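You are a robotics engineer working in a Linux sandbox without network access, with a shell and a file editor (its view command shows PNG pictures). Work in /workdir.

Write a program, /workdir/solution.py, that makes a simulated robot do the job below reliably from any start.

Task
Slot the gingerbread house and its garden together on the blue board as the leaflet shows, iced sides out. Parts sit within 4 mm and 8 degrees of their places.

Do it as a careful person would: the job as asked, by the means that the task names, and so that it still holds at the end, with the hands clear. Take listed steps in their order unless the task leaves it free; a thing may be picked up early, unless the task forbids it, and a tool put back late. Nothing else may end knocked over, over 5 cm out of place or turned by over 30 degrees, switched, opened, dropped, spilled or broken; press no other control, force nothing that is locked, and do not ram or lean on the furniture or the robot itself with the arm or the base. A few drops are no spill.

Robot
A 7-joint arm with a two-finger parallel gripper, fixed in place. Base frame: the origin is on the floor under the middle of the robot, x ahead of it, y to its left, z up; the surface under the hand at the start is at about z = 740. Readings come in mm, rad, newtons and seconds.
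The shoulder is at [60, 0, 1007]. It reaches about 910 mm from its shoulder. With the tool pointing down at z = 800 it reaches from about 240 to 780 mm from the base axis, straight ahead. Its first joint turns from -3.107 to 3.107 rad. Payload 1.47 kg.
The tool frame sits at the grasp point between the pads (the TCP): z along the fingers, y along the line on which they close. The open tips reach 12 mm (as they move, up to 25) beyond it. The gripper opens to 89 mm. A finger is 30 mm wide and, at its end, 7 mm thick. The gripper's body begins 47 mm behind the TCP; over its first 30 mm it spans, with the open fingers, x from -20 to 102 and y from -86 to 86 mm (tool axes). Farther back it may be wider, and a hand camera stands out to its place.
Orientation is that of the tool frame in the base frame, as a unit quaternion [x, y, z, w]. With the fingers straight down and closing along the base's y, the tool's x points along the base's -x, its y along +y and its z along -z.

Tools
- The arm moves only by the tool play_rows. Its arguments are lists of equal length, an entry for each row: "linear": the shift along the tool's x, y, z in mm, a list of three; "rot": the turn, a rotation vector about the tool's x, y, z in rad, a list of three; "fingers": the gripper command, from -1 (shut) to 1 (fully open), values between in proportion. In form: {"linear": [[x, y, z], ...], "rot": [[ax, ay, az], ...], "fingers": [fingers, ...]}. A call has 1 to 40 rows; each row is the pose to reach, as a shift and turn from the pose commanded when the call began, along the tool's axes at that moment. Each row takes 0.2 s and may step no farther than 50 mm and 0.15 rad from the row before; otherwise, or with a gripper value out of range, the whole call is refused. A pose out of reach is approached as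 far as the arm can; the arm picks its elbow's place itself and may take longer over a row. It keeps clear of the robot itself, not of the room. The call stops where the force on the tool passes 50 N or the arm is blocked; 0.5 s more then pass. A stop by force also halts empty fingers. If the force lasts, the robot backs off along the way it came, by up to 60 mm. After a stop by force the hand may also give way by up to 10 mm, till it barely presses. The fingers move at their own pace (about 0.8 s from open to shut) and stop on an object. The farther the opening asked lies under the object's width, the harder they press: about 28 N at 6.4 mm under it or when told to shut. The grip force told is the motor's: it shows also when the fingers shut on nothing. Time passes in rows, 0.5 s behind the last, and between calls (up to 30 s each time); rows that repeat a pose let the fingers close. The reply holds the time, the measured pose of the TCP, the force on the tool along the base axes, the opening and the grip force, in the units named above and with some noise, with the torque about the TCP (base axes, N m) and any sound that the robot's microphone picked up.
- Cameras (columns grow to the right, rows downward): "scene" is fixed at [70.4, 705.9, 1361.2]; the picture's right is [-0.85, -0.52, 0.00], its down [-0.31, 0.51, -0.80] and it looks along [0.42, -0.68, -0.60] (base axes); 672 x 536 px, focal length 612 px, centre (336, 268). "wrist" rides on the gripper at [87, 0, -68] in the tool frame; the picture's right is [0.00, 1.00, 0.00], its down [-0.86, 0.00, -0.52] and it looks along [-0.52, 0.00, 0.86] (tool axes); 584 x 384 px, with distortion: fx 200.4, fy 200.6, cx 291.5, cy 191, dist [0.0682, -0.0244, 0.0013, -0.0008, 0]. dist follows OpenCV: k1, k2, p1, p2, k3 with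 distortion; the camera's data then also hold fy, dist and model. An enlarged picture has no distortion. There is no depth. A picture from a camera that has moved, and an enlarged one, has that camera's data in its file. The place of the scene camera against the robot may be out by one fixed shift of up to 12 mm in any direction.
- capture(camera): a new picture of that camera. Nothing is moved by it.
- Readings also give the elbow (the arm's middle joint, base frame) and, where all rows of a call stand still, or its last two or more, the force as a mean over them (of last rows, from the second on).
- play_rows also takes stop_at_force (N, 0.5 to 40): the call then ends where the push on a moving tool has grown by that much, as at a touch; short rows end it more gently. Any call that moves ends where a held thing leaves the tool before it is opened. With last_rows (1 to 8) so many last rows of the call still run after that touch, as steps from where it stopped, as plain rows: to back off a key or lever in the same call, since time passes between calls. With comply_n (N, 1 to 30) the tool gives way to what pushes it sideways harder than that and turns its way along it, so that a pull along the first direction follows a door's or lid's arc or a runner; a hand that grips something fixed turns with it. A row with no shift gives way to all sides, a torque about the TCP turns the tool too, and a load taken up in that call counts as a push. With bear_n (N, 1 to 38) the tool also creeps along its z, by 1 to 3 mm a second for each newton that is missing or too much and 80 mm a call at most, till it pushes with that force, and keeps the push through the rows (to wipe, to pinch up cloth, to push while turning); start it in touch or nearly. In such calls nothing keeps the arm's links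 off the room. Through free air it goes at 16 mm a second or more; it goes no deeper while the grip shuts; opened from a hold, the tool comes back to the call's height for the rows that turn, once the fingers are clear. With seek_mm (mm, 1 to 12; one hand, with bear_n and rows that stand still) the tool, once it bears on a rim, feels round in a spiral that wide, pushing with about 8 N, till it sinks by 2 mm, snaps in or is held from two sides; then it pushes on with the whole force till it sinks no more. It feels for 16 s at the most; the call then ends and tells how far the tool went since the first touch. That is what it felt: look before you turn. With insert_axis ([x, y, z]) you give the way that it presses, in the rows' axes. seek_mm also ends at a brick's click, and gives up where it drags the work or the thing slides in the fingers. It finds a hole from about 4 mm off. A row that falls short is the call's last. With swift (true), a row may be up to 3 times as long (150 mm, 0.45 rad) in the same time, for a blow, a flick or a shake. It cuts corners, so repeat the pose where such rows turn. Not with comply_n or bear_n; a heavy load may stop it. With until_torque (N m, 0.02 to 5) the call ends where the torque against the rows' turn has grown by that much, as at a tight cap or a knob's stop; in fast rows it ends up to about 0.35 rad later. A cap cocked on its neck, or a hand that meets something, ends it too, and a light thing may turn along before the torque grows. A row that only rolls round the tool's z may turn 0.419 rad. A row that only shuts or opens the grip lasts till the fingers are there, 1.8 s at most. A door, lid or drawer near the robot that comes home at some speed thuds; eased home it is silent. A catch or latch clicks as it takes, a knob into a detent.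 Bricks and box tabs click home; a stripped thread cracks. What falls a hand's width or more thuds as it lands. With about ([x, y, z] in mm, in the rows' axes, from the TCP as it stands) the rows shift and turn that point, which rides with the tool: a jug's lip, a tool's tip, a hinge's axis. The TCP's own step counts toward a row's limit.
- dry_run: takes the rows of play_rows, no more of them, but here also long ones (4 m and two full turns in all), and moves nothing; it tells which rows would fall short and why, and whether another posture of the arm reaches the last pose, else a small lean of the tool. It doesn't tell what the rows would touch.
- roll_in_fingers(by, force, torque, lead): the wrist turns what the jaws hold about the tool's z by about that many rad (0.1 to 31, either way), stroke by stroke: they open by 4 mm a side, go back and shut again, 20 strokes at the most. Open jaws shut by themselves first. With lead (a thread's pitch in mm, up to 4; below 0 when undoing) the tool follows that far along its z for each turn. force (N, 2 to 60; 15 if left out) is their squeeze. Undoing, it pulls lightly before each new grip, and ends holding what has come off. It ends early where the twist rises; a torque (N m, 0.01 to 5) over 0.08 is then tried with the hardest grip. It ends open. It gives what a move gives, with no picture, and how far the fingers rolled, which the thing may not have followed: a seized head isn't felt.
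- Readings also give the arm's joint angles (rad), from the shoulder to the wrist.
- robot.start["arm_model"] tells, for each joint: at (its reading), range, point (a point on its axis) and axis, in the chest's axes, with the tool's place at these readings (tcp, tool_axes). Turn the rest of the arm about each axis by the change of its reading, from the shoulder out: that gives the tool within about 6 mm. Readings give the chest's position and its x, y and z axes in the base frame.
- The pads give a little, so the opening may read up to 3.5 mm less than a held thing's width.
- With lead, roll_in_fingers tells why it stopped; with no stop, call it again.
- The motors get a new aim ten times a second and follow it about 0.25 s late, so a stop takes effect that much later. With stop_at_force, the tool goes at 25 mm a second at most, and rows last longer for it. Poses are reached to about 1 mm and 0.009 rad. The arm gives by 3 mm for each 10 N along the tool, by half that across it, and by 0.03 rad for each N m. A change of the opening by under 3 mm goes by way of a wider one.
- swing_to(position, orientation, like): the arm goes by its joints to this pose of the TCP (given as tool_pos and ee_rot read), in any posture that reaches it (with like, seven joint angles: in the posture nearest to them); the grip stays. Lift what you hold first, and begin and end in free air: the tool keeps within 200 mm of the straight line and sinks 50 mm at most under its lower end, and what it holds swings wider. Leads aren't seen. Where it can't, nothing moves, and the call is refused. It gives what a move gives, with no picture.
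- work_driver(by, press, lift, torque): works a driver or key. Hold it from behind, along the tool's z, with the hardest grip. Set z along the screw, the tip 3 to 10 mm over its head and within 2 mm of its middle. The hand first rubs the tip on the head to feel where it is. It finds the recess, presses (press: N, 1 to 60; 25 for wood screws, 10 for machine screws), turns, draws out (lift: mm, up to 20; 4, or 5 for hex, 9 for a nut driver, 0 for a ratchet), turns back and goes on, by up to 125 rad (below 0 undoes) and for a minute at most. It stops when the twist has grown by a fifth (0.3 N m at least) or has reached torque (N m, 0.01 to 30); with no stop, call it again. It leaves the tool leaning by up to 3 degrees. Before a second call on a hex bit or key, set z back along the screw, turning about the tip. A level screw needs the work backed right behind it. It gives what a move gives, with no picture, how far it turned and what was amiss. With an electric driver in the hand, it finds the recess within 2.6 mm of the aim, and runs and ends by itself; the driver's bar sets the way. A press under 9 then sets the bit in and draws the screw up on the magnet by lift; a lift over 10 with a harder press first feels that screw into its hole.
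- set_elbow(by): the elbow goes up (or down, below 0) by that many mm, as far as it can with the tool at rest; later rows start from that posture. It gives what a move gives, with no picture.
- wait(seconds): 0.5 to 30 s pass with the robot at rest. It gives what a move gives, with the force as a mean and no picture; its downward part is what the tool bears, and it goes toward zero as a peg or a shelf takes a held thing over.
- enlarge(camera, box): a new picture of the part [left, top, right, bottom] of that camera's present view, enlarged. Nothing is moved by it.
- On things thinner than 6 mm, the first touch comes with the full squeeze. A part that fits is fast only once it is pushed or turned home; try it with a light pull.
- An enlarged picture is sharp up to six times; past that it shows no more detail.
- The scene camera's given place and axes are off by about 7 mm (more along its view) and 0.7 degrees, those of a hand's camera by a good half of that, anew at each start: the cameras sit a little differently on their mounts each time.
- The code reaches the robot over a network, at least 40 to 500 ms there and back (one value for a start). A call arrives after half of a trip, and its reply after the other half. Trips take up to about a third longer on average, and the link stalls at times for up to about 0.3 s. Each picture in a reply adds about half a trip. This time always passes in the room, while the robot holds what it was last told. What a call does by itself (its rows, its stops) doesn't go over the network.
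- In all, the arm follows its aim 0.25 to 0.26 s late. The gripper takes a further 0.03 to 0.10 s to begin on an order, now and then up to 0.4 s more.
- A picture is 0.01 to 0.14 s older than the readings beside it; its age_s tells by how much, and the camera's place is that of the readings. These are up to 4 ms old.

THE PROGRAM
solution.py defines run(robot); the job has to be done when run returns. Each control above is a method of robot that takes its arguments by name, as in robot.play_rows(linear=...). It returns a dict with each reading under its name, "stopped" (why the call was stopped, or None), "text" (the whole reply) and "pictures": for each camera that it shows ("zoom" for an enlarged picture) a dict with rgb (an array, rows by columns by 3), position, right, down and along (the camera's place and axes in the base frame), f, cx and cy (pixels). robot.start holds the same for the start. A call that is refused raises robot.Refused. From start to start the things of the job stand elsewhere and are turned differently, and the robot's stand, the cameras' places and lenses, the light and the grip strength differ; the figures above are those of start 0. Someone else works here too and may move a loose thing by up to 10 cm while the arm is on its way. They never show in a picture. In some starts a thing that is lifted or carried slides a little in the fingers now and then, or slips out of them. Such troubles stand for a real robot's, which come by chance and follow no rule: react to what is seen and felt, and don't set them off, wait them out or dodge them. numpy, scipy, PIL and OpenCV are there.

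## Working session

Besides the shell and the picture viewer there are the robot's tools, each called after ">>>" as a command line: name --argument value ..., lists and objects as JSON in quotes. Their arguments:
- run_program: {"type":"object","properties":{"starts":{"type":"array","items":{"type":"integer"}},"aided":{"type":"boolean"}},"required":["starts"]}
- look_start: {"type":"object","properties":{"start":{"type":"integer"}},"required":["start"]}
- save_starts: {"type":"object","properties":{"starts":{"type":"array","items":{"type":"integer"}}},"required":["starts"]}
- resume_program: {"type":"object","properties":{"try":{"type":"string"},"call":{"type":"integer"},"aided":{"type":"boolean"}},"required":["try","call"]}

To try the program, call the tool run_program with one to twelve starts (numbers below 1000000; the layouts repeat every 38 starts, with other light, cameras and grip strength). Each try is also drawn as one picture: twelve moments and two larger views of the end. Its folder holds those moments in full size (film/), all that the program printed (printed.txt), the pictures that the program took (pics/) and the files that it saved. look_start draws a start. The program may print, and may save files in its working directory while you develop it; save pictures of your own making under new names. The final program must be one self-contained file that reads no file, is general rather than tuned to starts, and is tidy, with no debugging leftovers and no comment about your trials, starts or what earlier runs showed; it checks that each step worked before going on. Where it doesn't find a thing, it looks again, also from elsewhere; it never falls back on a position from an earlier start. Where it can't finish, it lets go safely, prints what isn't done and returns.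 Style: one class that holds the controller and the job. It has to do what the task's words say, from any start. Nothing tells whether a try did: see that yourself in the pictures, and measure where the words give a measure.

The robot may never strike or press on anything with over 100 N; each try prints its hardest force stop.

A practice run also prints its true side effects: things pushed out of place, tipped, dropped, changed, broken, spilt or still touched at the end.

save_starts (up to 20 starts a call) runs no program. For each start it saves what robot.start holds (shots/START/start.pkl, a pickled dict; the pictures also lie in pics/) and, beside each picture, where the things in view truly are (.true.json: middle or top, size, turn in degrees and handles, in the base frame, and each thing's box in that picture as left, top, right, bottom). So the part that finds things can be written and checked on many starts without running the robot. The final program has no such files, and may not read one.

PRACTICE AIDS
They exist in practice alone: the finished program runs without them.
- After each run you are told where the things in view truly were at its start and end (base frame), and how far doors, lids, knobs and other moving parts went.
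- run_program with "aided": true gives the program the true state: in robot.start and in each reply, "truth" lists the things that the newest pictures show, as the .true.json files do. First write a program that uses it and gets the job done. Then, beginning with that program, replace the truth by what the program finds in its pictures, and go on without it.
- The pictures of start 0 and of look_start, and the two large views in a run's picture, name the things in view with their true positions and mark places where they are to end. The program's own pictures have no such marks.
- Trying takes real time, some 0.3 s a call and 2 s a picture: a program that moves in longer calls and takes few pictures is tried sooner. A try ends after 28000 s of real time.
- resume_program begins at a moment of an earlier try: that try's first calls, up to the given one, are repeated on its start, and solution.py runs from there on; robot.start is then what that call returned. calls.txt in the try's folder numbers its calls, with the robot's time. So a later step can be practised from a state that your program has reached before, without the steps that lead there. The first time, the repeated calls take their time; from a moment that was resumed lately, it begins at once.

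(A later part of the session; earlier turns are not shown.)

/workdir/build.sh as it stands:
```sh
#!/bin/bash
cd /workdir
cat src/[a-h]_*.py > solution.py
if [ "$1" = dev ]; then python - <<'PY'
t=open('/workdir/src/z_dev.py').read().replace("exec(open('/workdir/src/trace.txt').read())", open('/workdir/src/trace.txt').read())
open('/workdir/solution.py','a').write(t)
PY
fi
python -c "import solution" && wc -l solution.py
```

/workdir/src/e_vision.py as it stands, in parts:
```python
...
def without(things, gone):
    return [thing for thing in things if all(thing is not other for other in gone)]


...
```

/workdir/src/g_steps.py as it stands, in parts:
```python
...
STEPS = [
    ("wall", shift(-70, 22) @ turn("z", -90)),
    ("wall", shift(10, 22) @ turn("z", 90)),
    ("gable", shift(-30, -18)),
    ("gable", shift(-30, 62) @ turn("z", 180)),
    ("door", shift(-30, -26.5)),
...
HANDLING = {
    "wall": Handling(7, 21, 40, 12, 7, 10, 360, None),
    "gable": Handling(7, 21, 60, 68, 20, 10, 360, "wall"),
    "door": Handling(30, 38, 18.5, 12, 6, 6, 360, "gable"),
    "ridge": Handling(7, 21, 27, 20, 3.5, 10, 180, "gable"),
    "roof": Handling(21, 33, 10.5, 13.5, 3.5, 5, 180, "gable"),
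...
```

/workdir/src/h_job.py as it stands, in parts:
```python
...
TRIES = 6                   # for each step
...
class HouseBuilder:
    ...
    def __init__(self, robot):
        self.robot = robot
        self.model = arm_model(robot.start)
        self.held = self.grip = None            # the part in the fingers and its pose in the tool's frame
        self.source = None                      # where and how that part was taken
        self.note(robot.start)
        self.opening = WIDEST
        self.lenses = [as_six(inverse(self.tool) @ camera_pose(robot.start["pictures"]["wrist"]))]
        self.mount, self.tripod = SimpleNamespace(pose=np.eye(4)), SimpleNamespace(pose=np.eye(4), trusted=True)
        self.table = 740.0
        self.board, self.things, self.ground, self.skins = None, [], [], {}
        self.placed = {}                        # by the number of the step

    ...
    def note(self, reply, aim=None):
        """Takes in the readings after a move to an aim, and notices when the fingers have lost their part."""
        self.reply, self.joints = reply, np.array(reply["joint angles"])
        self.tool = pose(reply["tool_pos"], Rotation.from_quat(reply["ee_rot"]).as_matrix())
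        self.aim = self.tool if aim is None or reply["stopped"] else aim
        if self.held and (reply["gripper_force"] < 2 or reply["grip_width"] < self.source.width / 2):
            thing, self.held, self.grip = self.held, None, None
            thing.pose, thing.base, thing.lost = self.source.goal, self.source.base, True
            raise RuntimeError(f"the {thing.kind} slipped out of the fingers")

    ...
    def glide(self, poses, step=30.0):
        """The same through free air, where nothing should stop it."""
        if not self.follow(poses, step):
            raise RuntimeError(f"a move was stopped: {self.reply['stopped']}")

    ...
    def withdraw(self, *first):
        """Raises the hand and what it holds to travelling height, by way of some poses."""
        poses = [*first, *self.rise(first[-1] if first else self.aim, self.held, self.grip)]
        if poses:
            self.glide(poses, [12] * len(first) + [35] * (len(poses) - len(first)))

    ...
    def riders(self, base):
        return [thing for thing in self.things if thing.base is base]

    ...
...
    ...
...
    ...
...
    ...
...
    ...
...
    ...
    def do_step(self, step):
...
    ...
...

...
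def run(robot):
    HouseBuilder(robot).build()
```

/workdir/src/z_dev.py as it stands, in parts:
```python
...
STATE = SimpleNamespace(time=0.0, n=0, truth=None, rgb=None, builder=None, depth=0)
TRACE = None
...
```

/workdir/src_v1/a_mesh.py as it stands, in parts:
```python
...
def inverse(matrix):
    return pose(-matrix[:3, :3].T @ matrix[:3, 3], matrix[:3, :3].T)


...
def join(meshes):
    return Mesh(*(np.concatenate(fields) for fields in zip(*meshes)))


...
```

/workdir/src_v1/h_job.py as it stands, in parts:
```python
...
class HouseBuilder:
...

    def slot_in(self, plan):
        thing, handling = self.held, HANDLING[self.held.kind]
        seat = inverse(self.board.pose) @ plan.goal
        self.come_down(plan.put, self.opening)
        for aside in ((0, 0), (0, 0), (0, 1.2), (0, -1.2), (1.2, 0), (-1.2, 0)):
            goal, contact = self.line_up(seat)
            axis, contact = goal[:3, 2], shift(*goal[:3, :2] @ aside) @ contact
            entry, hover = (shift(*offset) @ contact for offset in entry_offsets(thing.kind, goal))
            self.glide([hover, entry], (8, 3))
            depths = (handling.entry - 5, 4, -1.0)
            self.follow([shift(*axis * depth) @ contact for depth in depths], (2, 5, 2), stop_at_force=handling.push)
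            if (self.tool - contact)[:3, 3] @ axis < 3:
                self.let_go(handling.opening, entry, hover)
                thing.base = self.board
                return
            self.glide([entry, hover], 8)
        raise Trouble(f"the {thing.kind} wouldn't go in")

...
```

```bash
        poses = [*first, *self.rise(first[-1] if first else self.aim, self.held, self.grip)]
        if poses:
            self.glide(poses, [12] * len(first) + [35] * (len(poses) - len(first)))

    # ------------------------------------------------------------ planning

    def skin(self, thing):
        """Points all over a thing as it stands."""
        if thing.kind not in self.skins:
            self.skins[thing.kind] = surface_points(thing.mesh, 12 if thing.kind == "leaflet" else 6)
        return apply(thing.pose, self.skins[thing.kind])

    def obstacles(self, but):
        return np.concatenate([np.zeros((0, 3))] + [self.skin(thing) for thing in without(self.things, [but])])

    @staticmethod
    def lowest(tool, load=None, grip=None):
        """The height of the lowest point of the hand and its load."""
        points = HAND_CORNERS if load is None else np.r_[HAND_CORNERS, apply(grip, load.mesh.edges[:, 0])]
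        return (points @ tool[2, :3]).min() + tool[2, 3]

    def rise(self, tool, load=None, grip=None):
        """The way from a tool pose up to travelling height."""
        height = self.table + TRAVEL_HEIGHT - self.lowest(tool, load, grip)
        return [within_reach(self.model, shift(z=z) @ tool)
                for z in np.linspace(0, height, int(np.ceil(height / 25)) + 1)[1:]] if height > 3 else []

    def clearance(self, tools, opening, load=None, grip=None):
        """The least gap between the hand and its load at some poses and all else. Gaps at the fingers count fourfold.

        Low down, the hand also keeps off the robot's foot and from going far to the side of the outermost things.
        """
        points, spots = self.obstacles(load), np.array(tools)[:, :3, 3]
        points = points[((points > spots.min(axis=0) - 260) & (points < spots.max(axis=0) + 260)).all(axis=1)]
        sides = [spot[1] for spot in self.ground] + [-350, 350]
        boxes = hand_boxes(opening)
        weights, corners, least = np.where(np.arange(len(boxes)) < 4, 4, 1), box_corners(boxes), np.inf
        for tool in tools:
            placed = apply(tool, corners)
            gaps = np.minimum(box_gaps(boxes, apply(inverse(tool), points)),
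                              placed[:, 2].reshape(8, -1).min(axis=0) - self.table)
            least = min(least, (gaps * weights).min(),
                        np.linalg.norm(placed[:, :2] - self.model.points[1, :2], axis=1).min() - 110)
            if placed[:, 2].min() < self.table + 150:
                least = min(least, placed[:, 1].min() - min(sides) + 110, max(sides) + 110 - placed[:, 1].max())
            if load:
                box = np.array([[load.mesh.edges.min(axis=(0, 1)), load.mesh.edges.max(axis=(0, 1))]])
                least = min(least, box_gaps(box, apply(inverse(tool @ grip), points))[0])
            if least < 0:
                break
        return least

    def approach(self, thing, standing, grip, contact, offsets, opening):
        """The way between travelling height and a tool pose at which a part is gripped or let go, with its cost.

        The offsets (in the base frame) are the corners of the first stretch; the last of them is where the hand hovers.
        """
        corners = [contact] + [shift(*offset) @ contact for offset in offsets]
        near = [shift(*(k * (b - a)[:3, 3] / 4)) @ a for a, b in zip(corners, corners[1:]) for k in range(4)]
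        way = SimpleNamespace(cost=np.inf, hover=corners[-1])
        actual, thing.pose = thing.pose, standing
        gap = self.clearance(near, opening)
        if gap > 3:
            rise = self.rise(way.hover, thing, grip)
            way.top = (corners + rise)[-1]
            gap = min(gap, self.clearance([way.hover] + rise, opening),
                      self.clearance(rise[1:] + [way.top], opening, thing, grip) + 3)
        thing.pose = actual
        if gap > 3:
            joints, cost = posture(self.model, contact)
            above, short = solve_joints(self.model, np.array([way.hover, way.top]), [joints, joints])
            if short.max() < 1.5:
                way.cost, way.joints = cost + 0.5 * max(0, 10 - gap), above[1]
        return way

    def plan(self, thing, goals):
        """The best way to take a part to one of some goals (pose, cost, offsets); None if there is none."""
        def rough_cost(tool, offset):
            spare = -beyond_reach(self.model, np.array([tool, shift(*offset) @ tool])).max()
            return (lean(tool) / 35) ** 2 + max(0, 25 - spare) / 15 if spare > 5 and lean(tool) < 60 else np.inf

        pairs = []
        for index, grasp in enumerate(grasps(thing)):
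            cost = grasp.cost + rough_cost(grasp.tool, grasp.lift)
            stick_shows = thing.kind != "lollipop" or grasp.grip[0, 2] < -0.3
            pairs += [(cost + extra + rough_cost(goal @ inverse(grasp.grip), offsets[-1]), index, grasp, goal, offsets)
                      for goal, extra, offsets in goals if cost < np.inf and (stick_shows or goal[2, 2] < 0.7)]
        picks, best = {}, SimpleNamespace(cost=np.inf)
        for cost, index, grasp, goal, offsets in sorted(pairs, key=lambda pair: pair[0]):
            if cost >= best.cost - 1:
                break
            if index not in picks:
                picks[index] = self.approach(thing, thing.pose, grasp.grip, grasp.tool, [grasp.lift], grasp.opening)
            cost += picks[index].cost
            if cost < best.cost - 1:
                put = self.approach(thing, goal, grasp.grip, goal @ inverse(grasp.grip), offsets,
                                    min(grasp.opening, HANDLING[thing.kind].opening))
                if cost + put.cost < best.cost:
                    best = SimpleNamespace(cost=cost + put.cost, index=index, grasp=grasp, goal=goal,
                                           pick=picks[index], put=put)
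        return best if best.cost < np.inf else None

    def plan_step(self, thing, place):
        """The best way to take a part straight to its place on the board."""
        goals = [(self.board.pose @ place @ seat, cost) for seat, cost in seats(thing.kind)]
        return self.plan(thing, [(goal, cost, entry_offsets(thing.kind, goal)) for goal, cost in goals])

    def free_spots(self, thing):
        """Spots of bare table among the kit that are easy to reach, the roomiest first."""
        spots = np.mgrid[300:720:15, -500:501:15].reshape(2, -1).T
        outline_of_kit = cv2.convexHull(np.array(self.ground, np.float32))
        spots = spots[[cv2.pointPolygonTest(outline_of_kit, spot.tolist(), True) > 20 for spot in spots]]
        room = cKDTree(self.obstacles(thing)[:, :2]).query(spots)[0]
        merit = np.minimum(room, 100) - np.abs(np.linalg.norm(spots - self.model.points[1, :2], axis=1) - 450) / 6
        chosen = []
        for k in np.argsort(-merit):
            if room[k] > 40 and all(np.linalg.norm(spots[k] - other) > 80 for other in chosen):
                chosen.append(spots[k])
        return chosen[:5]

    def plan_stopover(self, thing, place):
        """The best way to lay a part down somewhere from where it can be taken to its place."""
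        rest = shift(z=BALL_RADIUS) @ turn("y", -81) @ turn("z", 180) if thing.kind == "lollipop" else np.eye(4)
        lying, others = thing.pose, cKDTree(self.obstacles(thing))
        for spot, yaw in product(self.free_spots(thing), (0, -45, 45, -90, 90)):
            stop = shift(*spot, self.table + 1) @ turn("z", np.degrees(np.arctan2(spot[1], spot[0])) + yaw) @ rest
            thing.pose = stop
            onward = others.query(self.skin(thing))[0].min() > 15 and self.plan_step(thing, place)
            thing.pose = lying
            first = onward and self.plan(thing, [(stop, 0, [4 * UP, 25 * UP])])
            if first:
                return first
        return None

    # ------------------------------------------------------------ looking

    def lens(self):
        """The camera's given pose in the tool's frame."""
        return nudge(np.mean(self.lenses, axis=0))

    def enlarged(self, name, place, points):
        """A picture from a camera at some place, enlarged round some points."""
        full = self.robot.start["pictures"][name]
        size = np.array(full["rgb"].shape[1::-1])
        middle = half = size / 2
        if points is not None:
            local = apply(inverse(place), points)
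            pixels = np.clip((full["cx"], full["cy"]) + full["f"] * local[:, :2] / np.maximum(local[:, 2:], 20), 0, size)
            half = size * np.clip((np.ptp(pixels, axis=0) / size).max() * 0.55, 0.09, 0.5)
            middle = np.clip((pixels.min(axis=0) + pixels.max(axis=0)) / 2, half, size - half)
        box = np.r_[middle - half, middle + half].round().astype(int).tolist()
        return self.robot.enlarge(camera=name, box=box)["pictures"]["zoom"]

    def picture(self, points=None):
        """A view from the hand's camera."""
        self.note(self.robot.wait(seconds=0.5), self.aim)
        picture = self.enlarged("wrist", self.tool @ self.lens() @ self.mount.pose, points)
        self.lenses.append(as_six(inverse(self.tool) @ camera_pose(picture)))
        tool = camera_pose(picture) @ inverse(self.lens())
        view = make_view(picture, self.mount, moved(hand_mesh(self.reply["grip_width"]), tool))
        view.tool = tool
        return view

    def side_views(self, points=None):
        """A view from the room's camera, or none if that camera's place isn't known well."""
        if not self.tripod.trusted:
            return []
        picture = self.enlarged("scene", camera_pose(self.robot.start["pictures"]["scene"]) @ self.tripod.pose, points)
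        hand = moved(hand_mesh(self.reply["grip_width"], whole=True), self.tool)
        return [make_view(picture, self.tripod, join([hand, arm_mesh(self.model, self.joints)]))]

    def look(self, points, toward, distance=240):
        """A view of some points from travelling height, as nearly from the given direction as the arm allows."""
        target = (points.min(axis=0) + points.max(axis=0)) / 2
        homeward = unit(np.r_[self.model.points[1, :2] - target[:2], 0])
        options = []
        for blend, roll in product((0, 0.3, 0.6, 1.0, 1.5), range(0, 360, 20)):
            along = -unit(unit(toward) + blend * (homeward + 0.5 * UP))
            right = unit(np.cross(along, (1, 0, 0)))
            tool = pose(target - distance * along, np.c_[right, np.cross(along, right), along])
            tool = tool @ turn("z", roll) @ inverse(self.lens())
            tool = shift(*along / along[2] * max(0, self.table + TRAVEL_HEIGHT - self.lowest(tool))) @ tool
            if beyond_reach(self.model, tool) < -15 and lean(tool) < 65:
                options.append((4 * blend + (lean(tool) / 30) ** 2, tool))
        best = (np.inf, None, None)
        for cost, tool in sorted(options, key=lambda option: option[0]):
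            if cost < best[0] - 1 and self.clearance([tool], WIDEST) > 15:
                joints, more = posture(self.model, tool, self.joints)
                best = min(best, (cost + more, tool, joints), key=lambda option: option[0])
        if best[1] is None:
            raise RuntimeError("there is no pose to look from")
        self.set_fingers(WIDEST)
        self.swing(*best[1:])
        return self.picture(points)

    def survey(self, radius, height, tilt, bearings):
        """Yields views of the whole table, one after the other."""
        self.set_fingers(WIDEST)
        for bearing in sorted(bearings, reverse=self.tool[1, 3] > 0):
            spot = shift(*self.model.points[1, :2]) @ turn("z", bearing) @ shift(radius, 0, self.table + height)
            tool = spot @ turn("z", 180) @ turn("y", tilt) @ DOWN @ shift(*-self.lens()[:3, 3])
            tool = within_reach(self.model, tool)
            self.swing(tool, posture(self.model, tool, self.joints)[0])
            yield self.picture()

    def riders(self, base):
        return [thing for thing in self.things if thing.base is base]

    def carry_along(self, base, before, but=()):
        """Moves what stands in the board or a rack as that has moved."""
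        for rider in without(self.riders(base), but):
            rider.pose = base.pose @ inverse(before) @ rider.pose

    def measure(self, views, base, parts, doubt):
        """Fits some loose parts to the views, and with them the board or rack, whose other parts go along."""
        free = list(parts)
        if any(view.mount is self.tripod for view in views):
            free.append(loose(self.tripod, (0.5, 0.5, 0.5, 0.03, 0.03, 0.03)))
        if base is None:
            return fit(views, free, self.things, doubt)
        before = base.pose
        fit(views, [loose(base, STEADY)] + free, self.things, doubt)
        self.carry_along(base, before, [play.body for play in parts])

    @staticmethod
    def expect(thing, support):
        """Makes sure that the latest view bore a thing out."""
        thing.lost = thing.latest < support
        if thing.lost:
            raise RuntimeError(f"the {thing.kind} isn't where it was")

    # ------------------------------------------------------------ knowing where things are

    def locate(self, views, thing):
        """Looks for a thing on the table, and moves it there with what stands in it. Tells whether it was found."""
        riders = self.riders(thing)
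        known = without(self.things, [thing, *riders])
        found = (find_lollipop(views, known, self.table) if thing.kind == "lollipop"
                 else find_solid(views, grouped(thing, riders), known, self.table))
        if found is None:
            return False
        before, thing.pose, thing.base = thing.pose, found, None
        self.carry_along(thing, before)
        self.ground += apply(thing.pose, thing.mesh.edges[:, 0])[:, :2].tolist()
        return True

    def find(self, views, kind):
        """Adds one more thing of a kind, if it shows in the views."""
        thing = make_thing(kind, np.eye(4))
        known, self.things = self.things, [*self.things, thing, *rack_parts(thing)]
        if not self.locate(views, thing):
            self.things = known
        return self.things is not known

    def find_all(self, views, kinds):
        """Finds things of these kinds, with more rounds of views as long as some are missing. Returns those."""
        for more in SURVEYS:
            if kinds:
                seen = views if views and more is SURVEYS[0] else list(self.survey(*more))
                kinds = [kind for kind in kinds if not self.find(seen, kind)]
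        return kinds

    def calibrate(self, views, side_views):
        """Finds where the cameras really sit, from views of the board from several sides."""
        corners = apply(self.board.pose, box_corners(np.array([[(-110, -80, 0), (110, 80, 0)]])))
        outward = np.degrees(np.arctan2(*self.board.pose[1::-1, 3]))
        for bearing, slope in ((-90, 0.6), (0, 0.6), (90, 0.6), (180, 0.05)):
            views = views + [self.look(corners, apply(turn("z", outward + bearing), (slope, 0, 1)), 300)]
        bases = [thing for thing in self.things if not is_part(thing)]
        wholes = [grouped(base, self.riders(base)) for base in bases]
        for whole in wholes:
            whole.pose = shift(*whole.pose[:3, 3]) @ turn("z", heading(whole.pose))
        free = [loose(self.mount, (4, 4, 8, 0.6, 0.6, 0.6))] + [loose(whole, (20, 20, 20, 0.1, 0.1, 3)) for whole in wholes]
        fit(views, free, [thing for thing in self.things if thing.kind == "leaflet"], 16)
        if wholes[0].support < 0.6:
            raise RuntimeError("the board didn't show as it should")
        self.table = wholes[0].pose[2, 3] - 12
        for base, whole in zip(bases, wholes):
            whole.pose[2, 3] = self.table + (12 if base is self.board else 10)
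            before, base.pose = base.pose, whole.pose
            self.carry_along(base, before)
        for chosen, doubt in ((wholes[:1], 40), (wholes, 8)):
            free = [loose(self.tripod, (10, 10, 12, 0.7, 0.7, 0.7))] + [loose(whole, [0.01] * 6) for whole in chosen]
            fit(side_views, free, wholes, doubt)
        self.tripod.trusted = wholes[0].support > 0.7

    def get_bearings(self):
        views, side_views = [], []
        self.things, self.tripod.trusted = [], True
        for view in self.survey(*SURVEYS[0]):
            views.append(view)
            side_views += self.side_views()
        self.things += filter(None, [find_leaflet(views, self.table)])
        missing = self.find_all(views, ["board", "wall rack", "garden rack"])
        if missing:
            raise RuntimeError(f"the {' and the '.join(missing)} can't be found")
        self.board = next(thing for thing in self.things if thing.kind == "board")
        self.calibrate(views, side_views)
        self.find_all(views, ["roof", "roof", "lollipop", "lollipop"])

    def examine(self, thing):
        """Measures a thing from close by; one that was lost may be farther off. Returns the views."""
        points = extent(thing, 35 if thing.base or thing.lost else 15)
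        if not is_part(thing):
            views = [self.look(points, UP, 300)]
            whole = grouped(thing, self.riders(thing))
            fit(views, [loose(whole, (10, 10, 0.3, 0.05, 0.05, 5))], without(self.things, [thing, *self.riders(thing)]), 12)
            before, thing.pose, thing.latest = thing.pose, whole.pose, whole.latest
            self.carry_along(thing, before)
            return views
        if thing.kind == "lollipop":
            across = unit(np.cross(thing.pose[:3, 2], UP) + 1e-3)
            directions = [UP - 0.45 * across, UP + 0.45 * across]
        else:
            face = thing.pose[:3, 1] * np.sign(thing.pose[:2, 1] @ (self.model.points[1, :2] - thing.pose[:2, 3]))
            directions = [UP + (thing.kind != "roof" and abs(face[2]) < 0.5) * face]
        views = [self.look(points, toward) for toward in directions]
        spread = ANYHOW if thing.kind == "lollipop" else LET_GO if thing.lost or thing.base is self.board else STANDING
        self.measure(views, thing.base, [loose(thing, spread)], 6)
        return views

    def track_down(self, thing):
        """Finds a lost thing again: where it was, else anywhere on the table."""
        for more in [None, *SURVEYS]:
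            if more is None or self.locate(list(self.survey(*more)), thing):
                self.examine(thing)
                if thing.latest > 0.65:
                    thing.lost = False
                    return
        raise RuntimeError(f"the {thing.kind} can't be found")

    def inspect(self, thing):
        """Measures a part that is to be taken, and checks which side is iced. Returns the views."""
        views = self.examine(thing)
        if thing.base:
            thing.base.lost = thing.latest < 0.6
        self.expect(thing, 0.6)
        if HANDLING[thing.kind].symmetry == 360:
            share, area = icing_share(views[0], thing, self.things)
            if area > 300 and (share > 0.012) != (thing.pose[:3, 1] @ (camera(views[0]) - thing.pose)[:3, 3] < 0):
                thing.pose = thing.pose @ turn("z", 180)
        return views

    # ------------------------------------------------------------ handling

    def pick(self, thing, views, plan):
        self.swing(plan.pick.top, plan.pick.joints)
        self.set_fingers(plan.grasp.opening)
        self.come_down(plan.pick.hover)
        views = views + [self.picture(extent(thing, 15))]
        self.measure(views, None, [loose(thing, STANDING)], 3)
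        if thing.base:
            thing.base.lost = thing.latest < 0.45
        self.expect(thing, 0.45)
        grasp = grasps(thing)[plan.index]
        contact = self.tool @ inverse(views[-1].tool) @ grasp.tool
        hover, close = shift(*grasp.lift) @ contact, shift(*grasp.lift / 10) @ contact
        self.follow([hover, close, contact], (10, 5, 2), stop_at_force=5)
        if gap_between(self.aim, contact)[0] > 2.5:
            self.withdraw(shift(*grasp.lift) @ self.aim)
            raise RuntimeError(f"the fingers met something on the way to the {thing.kind}")
        self.set_fingers(grasp.width - GENTLE if thing.kind == "door" else 0.0)
        if self.reply["gripper_force"] < 3 or not grasp.width / 2 < self.reply["grip_width"] < grasp.width + 3:
            self.set_fingers(grasp.opening)
            self.withdraw(hover)
            raise RuntimeError(f"the fingers didn't shut on the {thing.kind}")
        self.source = SimpleNamespace(base=thing.base, goal=grasp.tool @ grasp.grip, put=plan.pick, grasp=grasp,
                                      width=self.reply["grip_width"])
        self.held, self.grip, thing.base = thing, grasp.grip, None
        self.withdraw(hover)

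    def let_go(self, base, place, opening, *way_out):
        self.held.pose, self.held.base = place, base
        self.held = self.grip = None
        self.set_fingers(opening)
        self.withdraw(*way_out)

    def lay_down(self, plan):
        """Lowers the held part at a plan's goal until it touches, and lets it go."""
        contact = plan.goal @ inverse(self.grip)
        self.swing(plan.put.top, plan.put.joints)
        self.come_down(shift(z=40) @ contact)
        self.follow([shift(z=15) @ contact, contact], (5, 2), stop_at_force=3)
        self.let_go(None, plan.goal, plan.grasp.opening, shift(z=25) @ self.aim)

    def mates(self, kind):
        """The placed parts that a kind of part slots into, with their places."""
        return [(thing, STEPS[step][1]) for step, thing in self.placed.items() if thing.kind == HANDLING[kind].mate]

    def line_up(self, base, seat):
        """Measures the held part, which may have slid, against a seat in the board or a rack.

        Returns the part's goal and the pose to command for it.
        """
        thing, mates = self.held, self.mates(self.held.kind) if base is self.board else []
        thing.pose = self.tool @ self.grip
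        points = np.r_[extent(thing, 8), extent(make_thing(thing.kind, base.pose @ seat), 45)]
        view = self.picture(points)
        views = self.side_views(points) + [view]
        thing.pose = view.tool @ self.grip
        downward = unit(view.tool[2, 1] * view.tool[:3, 1] - UP)
        slid = (self.grip - self.source.grasp.grip)[:3, 3] @ view.tool[:3, :3].T @ downward
        slide_fit(views, thing, self.things, downward, np.arange(-2 * round(slid / 2) - 2, 36 - slid, 2))
        spread = (1, 0.3, 1, 1, 1, 1) if thing.kind in ("roof", "lollipop") else (1, 0.3, 1, 0.3, 1, 0.3)
        self.measure(views, base, [loose(thing, spread, view.tool)] + [loose(mate, SEATED) for mate, _ in mates], 5)
        self.grip = inverse(view.tool) @ thing.pose
        self.expect(base, 0.65 if base is self.board else 0.4)
        if thing.latest < 0.3:
            raise RuntimeError(f"the {thing.kind} doesn't show in the fingers as it should")
        goal = base.pose @ seat
        drifts = [mate_drift(mate, base.pose @ place, goal) for mate, place in mates]
        if thing.kind != "door" and drifts:
            goal = shift(*np.mean(drifts, axis=0)) @ goal
        return goal, self.tool @ inverse(view.tool) @ goal @ inverse(self.grip)

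    def slot_in(self, base, plan):
        """Takes the held part to a plan's goal in the board or a rack, and lets it go once it is in."""
        thing, handling = self.held, HANDLING[self.held.kind]
        seat = inverse(base.pose) @ plan.goal
        self.swing(plan.put.top, plan.put.joints)
        goal, contact = self.line_up(base, seat)
        self.come_down(shift(*entry_offsets(thing.kind, goal)[-1]) @ contact)
        for _ in range(4):
            goal, contact = self.line_up(base, seat)
            axis = goal[:3, 2]
            entry, hover = (shift(*offset) @ contact for offset in entry_offsets(thing.kind, goal))
            slid = max(0, axis @ (contact[:3, 3] - (goal @ inverse(self.source.grasp.grip))[:3, 3]))
            way = [hover, entry] + [shift(*axis * depth) @ contact for depth in (handling.entry - 5, 5, -1 - slid)]
            self.follow(way, (5, 3, 2, 5, 1.5), stop_at_force=handling.push)
            if (self.tool - contact)[:3, 3] @ axis > handling.home:
                contact = self.line_up(base, seat)[1]
            if (self.tool - contact)[:3, 3] @ axis <= handling.home:
                return self.let_go(base, goal, min(handling.opening, plan.grasp.opening), entry, hover)
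            self.glide([entry, hover], 8)
        raise RuntimeError(f"the {thing.kind} wouldn't go in")

    def put_back(self):
        """Returns the held part to where it was taken from."""
        self.withdraw()
        if self.source.base and self.source.base is not self.board:
            try:
                return self.slot_in(self.source.base, self.source)
            except RuntimeError as trouble:
                print("Putting it back:", trouble)
                self.withdraw()
        if self.held:
            self.held.lost = True
            self.lay_down(self.source)

    # ------------------------------------------------------------ the steps

    def fetch(self, step):
        """Picks up a part for a step, by way of another spot on the table if need be. Returns the plan for it."""
        kind, place = STEPS[step]
        if sum(thing.kind == kind for thing in self.things) < sum(each == kind for each, _ in STEPS[:step + 1]):
            self.find_all([], [kind])
        spare = [thing for thing in without(self.things, self.placed.values()) if thing.kind == kind]
        for thing in [thing for thing in spare if thing.base is self.board] or spare:
            views = self.inspect(thing)
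            plan = self.plan_step(thing, place)
            stopover = plan is None and kind in ("roof", "lollipop") and self.plan_stopover(thing, place)
            if stopover:
                self.pick(thing, views, stopover)
                self.lay_down(stopover)
                views = self.inspect(thing)
                plan = self.plan_step(thing, place)
            if plan:
                self.pick(thing, views, plan)
                return plan
        raise RuntimeError(f"no {kind} can be reached")

    def sits(self, step, thing):
        """Looks whether a part sits in the place of a step; when in doubt, from a second side too."""
        views = []
        for aside in (0, 1):
            place = self.board.pose @ STEPS[step][1]
            outward = {"roof": 0.3 * place[:3, 2], "lollipop": -self.board.pose[:3, 1]}.get(thing.kind, -place[:3, 1])
            points = np.r_[extent(make_thing(thing.kind, place), 10), extent(self.board, 0)]
            view = self.look(points, UP + 0.8 * outward + 0.5 * aside * unit(np.cross(outward, UP)), 280)
            views += self.side_views(points) + [view]
            thing.pose = turned_like(thing.kind, place, thing.pose)
            slide_fit(views, thing, self.things, place[:3, 2], np.arange(0, HANDLING[thing.kind].entry + 4, 3))
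            mates = [loose(mate, SEATED) for mate, _ in self.mates(thing.kind)]
            self.measure(views, self.board, [loose(thing, LET_GO)] + mates, 5)
            self.expect(self.board, 0.65)
            distance, angle = misfit(thing, self.board.pose @ STEPS[step][1])
            if thing.support > 0.55 and distance < 3.5 + aside / 2 and angle < 7 + aside:
                return True
        thing.lost = thing.support < 0.55
        return False

    def do_step(self, step):
        """Fills a step's place, and sets things right and tries again as long as something goes wrong."""
        kind = STEPS[step][0]
        for _ in range(TRIES):
            try:
                for thing in self.things:
                    if thing.lost:
                        self.track_down(thing)
                for thing in without(self.riders(self.board), self.placed.values()):
                    if thing.kind == kind and self.sits(step, thing):
                        self.placed[step] = thing
                        return
                plan, thing = self.fetch(step), self.held
                self.slot_in(self.board, plan)
                if self.sits(step, thing):
                    self.placed[step] = thing
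                    return
                print(f"Step {step + 1}: the {kind} doesn't sit in its place")
            except (RuntimeError, self.robot.Refused) as trouble:
                print(f"Step {step + 1}: {trouble}")
                self.clear_hand()
        raise RuntimeError(f"step {step + 1} failed {TRIES} times")

    def clear_hand(self):
        if self.held:
            self.put_back()
        self.withdraw()

    def review(self):
        """Looks at the whole from two sides, and takes the parts that no longer sit off the list of placed ones."""
        points = np.r_[extent(self.board, 0), shift(z=140) [:3, 3] + extent(self.board, -40)]
        views = [self.look(points, UP + 0.7 * side * self.board.pose[:3, :2].sum(axis=1), 300) for side in (1, -1)]
        self.measure(views, self.board, [loose(thing, LET_GO) for thing in self.placed.values()], 4)
        self.expect(self.board, 0.65)
        doubtful = [step for step, thing in self.placed.items()
                    if thing.support < 0.55 or misfit(thing, self.board.pose @ STEPS[step][1])[0] > 3.5]
        for step in doubtful:
            if not self.sits(step, self.placed[step]):
                del self.placed[step]

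    def build(self):
        try:
            self.get_bearings()
            for _ in range(2):
                for step in range(len(STEPS)):
                    if step not in self.placed:
                        self.do_step(step)
                self.review()
                if len(self.placed) == len(STEPS):
                    return print("The house and its garden stand.")
        except (RuntimeError, self.robot.Refused) as trouble:
            print("Stopped:", trouble)
        print("Not done:", ", ".join(kind for step, (kind, _) in enumerate(STEPS) if step not in self.placed))


def run(robot):
    HouseBuilder(robot).build()
E
cat > src/trace.txt <<'E'
for name in ('get_bearings', 'calibrate', 'do_step', 'inspect', 'examine', 'track_down', 'pick', 'lay_down', 'slot_in', 'line_up', 'let_go', 'plan_stopover', 'put_back', 'review'): traced(name)
traced('locate', lambda s, out, views, t: say('  found', out and (t.pose[:3, 3], round(heading(t.pose), 1))))
traced('plan_step', lambda s, p, *a: say('  plan', p and (round(float(p.cost), 1), 'lean', int(lean(p.pick.hover)), int(lean(p.put.hover)))))
traced('sits', lambda s, out, step, thing: say('  misfit', out, np.round(misfit(thing, s.board.pose @ STEPS[step][1]), 2)))
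_follow = HouseBuilder.follow
def follow(self, poses, step=30.0, **options):
    ok = _follow(self, poses, step, **options)
    if options or len(poses) == 2 and np.allclose(poses[0], poses[1]) and self.opening < 30:
        say('    follow', options, ok, 'err', (self.tool - poses[-1])[:3, 3], 'F', self.reply['ft_force'], 'w', self.reply['grip_width'], self.reply['gripper_force'])
    return ok
HouseBuilder.follow = follow
_slide_fit = slide_fit
def slide_fit(views, thing, others, direction, distances):
    before = thing.pose
    _slide_fit(views, thing, others, direction, distances)
    say('    slide %.1f' % ((thing.pose - before)[:3, 3] @ direction), truth_gap(thing))
E
python - <<'E'
s=open('/workdir/src/z_dev.py').read()
s=s.replace('''            reply = getattr(self.r, name)(**kw)
''','''            try:
                reply = getattr(self.r, name)(**kw)
            except self.Refused as e:
                say('    REFUSED', name, e, kw if name == 'swing_to' else '', STATE.builder.joints); raise
''')
s=s.replace("('find_solid', 'find_lollipop')","('find_solid', 'fit_lollipop', 'slide_fit')")
s=s.replace("'at', t.pose[:3, 3])","truth_gap(t))")
s=s.replace('''def six(T):''','''def truth_gap(t):
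    if not hasattr(t, 'kind'): return ''
    if not STATE.truth or not is_part(t): return f'at {t.pose[:3, 3].round()}'
    c = apply(t.pose, (t.mesh.edges.min(axis=(0, 1)) + t.mesh.edges.max(axis=(0, 1))) / 2)
    T = [np.array(x['centre']) - c for x in STATE.truth if NAMES.get(x['name']) == t.kind]
    return f'truth-fit {min(T, key=np.linalg.norm).round(1)}' if T else ''
def six(T):''')
s=s.replace("def say(*a):\n","def say(*a):\n")
s=s.replace("    t0 = time.process_time(); TRACE = open('trace.txt', 'w')","    t0 = time.process_time(); TRACE = open('trace.txt', 'w')")
open('/workdir/src/z_dev.py','w').write(s)
E
./build.sh dev
```

```text
1666 solution.py
```

```bash
cd /workdir; python - <<'E'
s=open('src/h_job.py').read()
def rep(a,b,cnt=1):
    global s
    assert s.count(a)>=1,a
    s=s.replace(a,b)
rep('''        self.source = None                      # where and how that part was taken
''','''        self.source = self.target = None        # where and how that part was taken, and where it is to go
''')
rep('''            thing.pose, thing.base, thing.lost = self.source.goal, self.source.base, True
''','''            end = min(self.source, self.target, key=lambda each: np.linalg.norm((each.goal - self.tool)[:2, 3]))
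            thing.pose, thing.base, thing.lost = end.goal, end.base, True
''')
rep('''    def plan(self, thing, goals):
        """The best way to take a part to one of some goals (pose, cost, offsets); None if there is none."""''',
'''    def plan(self, thing, base, goals):
        """The best way to take a part to one of some goals (pose, cost, offsets) on the board or, with no base, on the
        table; None if there is none."""''')
rep("index=index, grasp=grasp, goal=goal,","index=index, grasp=grasp, base=base, goal=goal,")
rep("return self.plan(thing, [(goal,","return self.plan(thing, self.board, [(goal,")
rep("self.plan(thing, [(stop,","self.plan(thing, None, [(stop,")
rep("        self.held, self.grip, thing.base = thing, grasp.grip, None\n","        self.held, self.grip, self.target, thing.base = thing, grasp.grip, plan, None\n")
rep('''    def slot_in(self, base, plan):''','''    def slot_in(self, plan):''')
rep('''        thing, handling = self.held, HANDLING[self.held.kind]
        seat = inverse(base.pose) @ plan.goal''','''        thing, handling, base = self.held, HANDLING[self.held.kind], plan.base
        seat = inverse(base.pose) @ plan.goal''')
rep('''            if (self.tool - contact)[:3, 3] @ axis > handling.home:
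''','''            way_out = [stop for stop in (entry, hover) if (stop - self.tool)[:3, 3] @ axis > 0]
            if (self.tool - contact)[:3, 3] @ axis > handling.home:
''')
rep("plan.grasp.opening), entry, hover)\n            self.glide([entry, hover], 8)","plan.grasp.opening), *way_out)\n            self.glide(way_out, 8)")
rep("self.slot_in(self.source.base, self.source)","self.slot_in(self.source)")
a=s.index('    def do_step'); b=s.index('    def review')
s=s[:a]+'''    def do_step(self, step):
        kind = STEPS[step][0]
        for thing in without(self.riders(self.board), self.placed.values()):
            if thing.kind == kind and self.sits(step, thing):
                break
        else:
            plan, thing = self.fetch(step), self.held
            self.slot_in(plan)
            if not self.sits(step, thing):
                raise RuntimeError(f"the {kind} doesn't sit in its place")
        self.placed[step] = thing

'''+s[b:]
a=s.index('    def build'); b=s.index('def run(robot)')
s=s[:a]+'''    def clear_hand(self):
        if self.held:
            self.put_back()
        self.withdraw()

    def persist(self, name, action, *arguments):
        """Does something; as long as it goes wrong, sets things right and tries again. Tells whether it worked."""
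        for _ in range(TRIES):
            try:
                self.clear_hand()
                for thing in self.things:
                    if thing.lost:
                        self.track_down(thing)
                action(*arguments)
                return True
            except (RuntimeError, self.robot.Refused) as trouble:
                print(f"{name}: {trouble}")
        return False

    def missing(self):
        return [step for step in range(len(STEPS)) if step not in self.placed]

    def build(self):
        going = self.persist("Looking round", self.get_bearings)
        for _ in range(3):
            if going and self.missing():
                going = (all(self.persist(f"Part {step + 1}", self.do_step, step) for step in self.missing())
                         and self.persist("Looking it over", self.review))
        if self.missing():
            for thing in self.things:
                thing.lost = False
            self.persist("Letting go", self.clear_hand)
            print("Not in place:", ", ".join(STEPS[step][0] for step in self.missing()))
        else:
            print("The house and its garden stand.")


'''+s[b:]
open('src/h_job.py','w').write(s)
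s=open('/workdir/src/z_dev.py').read()
s=s.replace('''def say(*a):
    print(f'[{STATE.n:3d} {STATE.time:5.0f}s]' + ' ' * STATE.depth, *a, flush=True, file=TRACE)''','''_print = print
def say(*a):
    _print(f'[{STATE.n:3d} {STATE.time:5.0f}s]' + ' ' * STATE.depth, *a, flush=True, file=TRACE)
def print(*a):
    _print(f'[{STATE.n}]', *a); say('PRINT', *a)''')
open('/workdir/src/z_dev.py','w').write(s)
E
./build.sh dev
```

```text
1678 solution.py
```

>>> run_program --starts '[1,3,4,5,6]' --aided true

```text
start 1: the program ran to its end; ended at 543 s after 362 calls; force stops 0; side effects: none; picture: runs/024_start1/film.png
truly, at the start (base frame, mm): house board middle [530.0, 8.0, 754.0], turned -99.0 degrees; gingerbread side wall middle [462.0, 245.0, 784.0], turned -90.0 degrees; gingerbread gable middle [579.0, 245.0, 800.0], turned -90.0 degrees; gingerbread roof panel middle [459.0, 457.0, 753.0], turned 40.0 degrees; striped lollipop middle [665.0, -384.0, 748.0], turned 26.0 degrees; gingerbread side wall middle [519.0, 245.0, 784.0], turned -90.0 degrees; gingerbread gable middle [640.0, 245.0, 800.0], turned -90.0 degrees; gingerbread roof panel middle [451.0, -457.0, 753.0], turned 96.0 degrees; striped lollipop middle [362.0, -176.0, 748.0], turned 38.0 degrees; chimney ridge middle [542.0, -267.0, 784.0], turned -95.0 degrees; biscuit door middle [489.0, -210.0, 775.0], turned -95.0 degrees; gingerbread fence middle [482.0, -292.0, 770.0], turned -95.0 degrees; short tree half middle [605.0, -232.0, 780.0], turned -95.0 degrees; tall tree half middle [598.0, -312.0, 792.0], turned -95.0 degrees; biscuit rack middle [552.0, 245.0, 751.0], turned -90.0 degrees
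truly, at the end (base frame, mm): house board middle [530.0, 8.0, 754.0], turned -99.0 degrees; gingerbread side wall middle [562.0, 74.0, 786.0], turned 171.0 degrees; gingerbread gable middle [516.0, 41.0, 802.0], turned -99.0 degrees; gingerbread roof panel middle [459.0, 457.0, 753.0], turned 40.0 degrees; striped lollipop middle [665.0, -384.0, 748.0], turned 26.0 degrees; gingerbread side wall middle [550.0, -5.0, 786.0], turned -9.0 degrees; gingerbread gable middle [596.0, 29.0, 802.0], turned 81.0 degrees; gingerbread roof panel middle [451.0, -457.0, 753.0], turned 96.0 degrees; striped lollipop middle [362.0, -176.0, 748.0], turned 38.0 degrees; chimney ridge middle [553.0, 26.0, 794.0], turned -103.0 degrees; biscuit door middle [508.0, 41.0, 777.0], turned -100.0 degrees; gingerbread fence middle [482.0, -292.0, 770.0], turned -95.0 degrees; short tree half middle [605.0, -232.0, 780.0], turned -95.0 degrees; tall tree half middle [598.0, -312.0, 792.0], turned -95.0 degrees; biscuit rack middle [552.0, 245.0, 751.0], turned -90.0 degrees
[171] Part 6: the ridge slipped out of the fingers
[205] Part 6: the ridge can't be found
[245] Part 6: the ridge can't be found
[278] Part 6: the ridge can't be found
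[318] Part 6: the ridge can't be found
[358] Part 6: the ridge can't be found
[358] Not in place: ridge, roof, roof, short tree, tall tree, lollipop, lollipop, fence

start 3: the program ran to its end; ended at 509 s after 282 calls; force stops 0; side effects: none; picture: runs/024_start3/film.png
truly, at the start (base frame, mm): house board middle [528.0, -48.0, 754.0], turned 17.0 degrees; gingerbread side wall middle [448.0, 182.0, 784.0], turned -87.0 degrees; gingerbread gable middle [565.0, 188.0, 800.0], turned -87.0 degrees; gingerbread roof panel middle [800.0, 307.0, 753.0], turned 87.0 degrees; striped lollipop middle [707.0, -505.0, 748.0], turned -148.0 degrees; gingerbread side wall middle [505.0, 185.0, 784.0], turned -87.0 degrees; gingerbread gable middle [626.0, 191.0, 800.0], turned -87.0 degrees; gingerbread roof panel middle [496.0, -525.0, 753.0], turned 46.0 degrees; striped lollipop middle [788.0, -170.0, 748.0], turned -122.0 degrees; chimney ridge middle [540.0, -285.0, 784.0], turned -102.0 degrees; biscuit door middle [495.0, -221.0, 775.0], turned -102.0 degrees; gingerbread fence middle [478.0, -302.0, 770.0], turned -102.0 degrees; short tree half middle [607.0, -258.0, 780.0], turned -102.0 degrees; tall tree half middle [590.0, -337.0, 792.0], turned -102.0 degrees; biscuit rack middle [538.0, 187.0, 751.0], turned -87.0 degrees
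truly, at the end (base frame, mm): house board middle [528.0, -48.0, 754.0], turned 17.0 degrees; gingerbread side wall middle [455.0, -46.0, 786.0], turned -73.0 degrees; gingerbread gable middle [506.0, -72.0, 802.0], turned 17.0 degrees; gingerbread roof panel middle [450.0, -47.0, 840.0], turned -163.0 degrees; striped lollipop middle [707.0, -505.0, 748.0], turned -148.0 degrees; gingerbread side wall middle [532.0, -23.0, 786.0], turned 107.0 degrees; gingerbread gable middle [483.0, 4.0, 802.0], turned -163.0 degrees; gingerbread roof panel middle [604.0, 4.0, 770.0], turned -157.0 degrees; striped lollipop middle [788.0, -170.0, 748.0], turned -122.0 degrees; chimney ridge middle [494.0, -34.0, 866.0], turned 107.0 degrees; gingerbread fence middle [478.0, -302.0, 770.0], turned -102.0 degrees; short tree half middle [607.0, -258.0, 780.0], turned -102.0 degrees; tall tree half middle [590.0, -337.0, 792.0], turned -102.0 degrees; biscuit rack middle [538.0, 187.0, 751.0], turned -87.0 degrees; biscuit rack middle [572.0, -292.0, 753.0], turned -102.0 degrees; leaflet middle [959.0, -7.0, 873.0], turned -91.0 degrees
[40] Part 1: the wall slipped out of the fingers
[41] Part 1: a move was stopped: stopped in row 2: the held thing left the tool; the commanded pose is now the measured one
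[224] Part 8: the roof slipped out of the fingers
[270] Part 8: no roof can be reached
[273] Part 8: no roof can be reached
[276] Part 8: no roof can be reached
[279] Part 8: no roof can be reached
[282] Part 8: no roof can be reached
[282] Not in place: roof, short tree, tall tree, lollipop, lollipop, fence

start 4: the program ran to its end; ended at 707 s after 393 calls; force stops 0; side effects: none; picture: runs/024_start4/film.png
truly, at the start (base frame, mm): house board middle [540.0, -50.0, 754.0], turned -90.0 degrees; gingerbread side wall middle [474.0, 195.0, 784.0], turned -72.0 degrees; gingerbread gable middle [585.0, 231.0, 800.0], turned -72.0 degrees; gingerbread roof panel middle [366.0, 235.0, 753.0], turned 2.0 degrees; striped lollipop middle [393.0, -74.0, 748.0], turned -78.0 degrees; gingerbread side wall middle [528.0, 212.0, 784.0], turned -72.0 degrees; gingerbread gable middle [643.0, 250.0, 800.0], turned -72.0 degrees; gingerbread roof panel middle [522.0, -531.0, 753.0], turned 101.0 degrees; striped lollipop middle [685.0, -187.0, 748.0], turned 151.0 degrees; chimney ridge middle [521.0, -283.0, 784.0], turned -93.0 degrees; biscuit door middle [467.0, -227.0, 775.0], turned -93.0 degrees; gingerbread fence middle [462.0, -310.0, 770.0], turned -93.0 degrees; short tree half middle [583.0, -247.0, 780.0], turned -93.0 degrees; tall tree half middle [578.0, -327.0, 792.0], turned -93.0 degrees; biscuit rack middle [559.0, 222.0, 751.0], turned -72.0 degrees
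truly, at the end (base frame, mm): house board middle [540.0, -50.0, 754.0], turned -90.0 degrees; gingerbread side wall middle [562.0, 20.0, 786.0], turned 180.0 degrees; gingerbread gable middle [523.0, -20.0, 802.0], turned -90.0 degrees; gingerbread roof panel middle [563.0, -66.0, 840.0], turned -90.0 degrees; striped lollipop middle [472.0, -56.0, 786.0], turned 151.0 degrees; gingerbread side wall middle [562.0, -60.0, 786.0], turned 0.0 degrees; gingerbread gable middle [602.0, -20.0, 802.0], turned 90.0 degrees; gingerbread roof panel middle [563.0, 26.0, 840.0], turned -90.0 degrees; striped lollipop middle [472.0, 15.0, 786.0], turned 59.0 degrees; chimney ridge middle [562.0, -20.0, 866.0], turned -180.0 degrees; biscuit door middle [513.0, -20.0, 777.0], turned -90.0 degrees; gingerbread fence middle [474.0, -126.0, 772.0], turned -90.0 degrees; short tree half middle [574.0, -136.0, 782.0], turned 90.0 degrees; tall tree half middle [574.0, -135.0, 794.0], turned 0.0 degrees; biscuit rack middle [559.0, 222.0, 751.0], turned -72.0 degrees; biscuit rack middle [553.0, -285.0, 753.0], turned -93.0 degrees
[392] The house and its garden stand.

start 5: the program ran to its end; ended at 717 s after 422 calls; force stops 0; side effects: none; picture: runs/024_start5/film.png
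truly, at the start (base frame, mm): house board middle [477.0, -43.0, 754.0], turned 13.0 degrees; gingerbread side wall middle [442.0, 197.0, 784.0], turned -88.0 degrees; gingerbread gable middle [559.0, 200.0, 800.0], turned -88.0 degrees; gingerbread roof panel middle [647.0, 377.0, 753.0], turned -105.0 degrees; striped lollipop middle [643.0, -246.0, 748.0], turned -16.0 degrees; gingerbread side wall middle [499.0, 198.0, 784.0], turned -88.0 degrees; gingerbread gable middle [620.0, 202.0, 800.0], turned -88.0 degrees; gingerbread roof panel middle [521.0, -465.0, 753.0], turned 93.0 degrees; striped lollipop middle [633.0, -404.0, 748.0], turned 137.0 degrees; chimney ridge middle [477.0, -307.0, 784.0], turned -95.0 degrees; biscuit door middle [425.0, -249.0, 775.0], turned -95.0 degrees; gingerbread fence middle [418.0, -331.0, 770.0], turned -95.0 degrees; short tree half middle [541.0, -272.0, 780.0], turned -95.0 degrees; tall tree half middle [533.0, -352.0, 792.0], turned -95.0 degrees; biscuit rack middle [510.0, -310.0, 753.0], turned -95.0 degrees
truly, at the end (base frame, mm): house board middle [477.0, -43.0, 754.0], turned 13.0 degrees; gingerbread side wall middle [404.0, -37.0, 786.0], turned -77.0 degrees; gingerbread gable middle [452.0, -66.0, 802.0], turned 13.0 degrees; gingerbread roof panel middle [488.0, -17.0, 840.0], turned -167.0 degrees; striped lollipop middle [428.0, -124.0, 786.0], turned -140.0 degrees; gingerbread side wall middle [482.0, -18.0, 786.0], turned 103.0 degrees; gingerbread gable middle [434.0, 12.0, 802.0], turned -167.0 degrees; gingerbread roof panel middle [398.0, -37.0, 840.0], turned -167.0 degrees; striped lollipop middle [498.0, -108.0, 786.0], turned -105.0 degrees; chimney ridge middle [443.0, -27.0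, 866.0], turned 104.0 degrees; gingerbread fence middle [566.0, -89.0, 772.0], turned 14.0 degrees; short tree half middle [553.0, 11.0, 782.0], turned -167.0 degrees; tall tree half middle [553.0, 11.0, 794.0], turned 102.0 degrees; biscuit rack middle [531.0, 199.0, 751.0], turned -88.0 degrees; biscuit rack middle [510.0, -310.0, 753.0], turned -95.0 degrees
[422] The house and its garden stand.

start 6: the program ran to its end; ended at 657 s after 405 calls; force stops 0; side effects: none; picture: runs/024_start6/film.png
truly, at the start (base frame, mm): house board middle [414.0, -79.0, 754.0], turned 15.0 degrees; gingerbread side wall middle [404.0, 166.0, 784.0], turned -87.0 degrees; gingerbread gable middle [521.0, 172.0, 800.0], turned -87.0 degrees; gingerbread roof panel middle [589.0, 338.0, 753.0], turned -101.0 degrees; striped lollipop middle [706.0, -381.0, 748.0], turned -145.0 degrees; gingerbread side wall middle [461.0, 169.0, 784.0], turned -87.0 degrees; gingerbread gable middle [582.0, 175.0, 800.0], turned -87.0 degrees; gingerbread roof panel middle [320.0, -396.0, 753.0], turned -72.0 degrees; striped lollipop middle [498.0, -405.0, 748.0], turned -95.0 degrees; chimney ridge middle [519.0, -295.0, 784.0], turned -90.0 degrees; biscuit door middle [462.0, -242.0, 775.0], turned -90.0 degrees; gingerbread fence middle [462.0, -325.0, 770.0], turned -90.0 degrees; short tree half middle [579.0, -255.0, 780.0], turned -90.0 degrees; tall tree half middle [579.0, -335.0, 792.0], turned -90.0 degrees; biscuit rack middle [552.0, -295.0, 753.0], turned -90.0 degrees
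truly, at the end (base frame, mm): house board middle [414.0, -79.0, 754.0], turned 15.0 degrees; gingerbread side wall middle [341.0, -75.0, 786.0], turned -75.0 degrees; gingerbread gable middle [390.0, -103.0, 802.0], turned 15.0 degrees; gingerbread roof panel middle [424.0, -52.0, 840.0], turned -165.0 degrees; striped lollipop middle [437.0, -143.0, 786.0], turned -104.0 degrees; gingerbread side wall middle [418.0, -55.0, 786.0], turned 105.0 degrees; gingerbread gable middle [369.0, -26.0, 802.0], turned -165.0 degrees; gingerbread roof panel middle [335.0, -77.0, 840.0], turned -165.0 degrees; striped lollipop middle [368.0, -161.0, 786.0], turned -122.0 degrees; chimney ridge middle [380.0, -65.0, 866.0], turned 105.0 degrees; biscuit door middle [392.0, -113.0, 777.0], turned 14.0 degrees; gingerbread fence middle [504.0, -123.0, 772.0], turned 14.0 degrees; short tree half middle [488.0, -23.0, 782.0], turned -165.0 degrees; tall tree half middle [487.0, -23.0, 794.0], turned 105.0 degrees; biscuit rack middle [552.0, -295.0, 753.0], turned -90.0 degrees; biscuit rack middle [494.0, 171.0, 751.0], turned -87.0 degrees
[62] Part 2: the wall slipped out of the fingers
[405] The house and its garden stand.
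```

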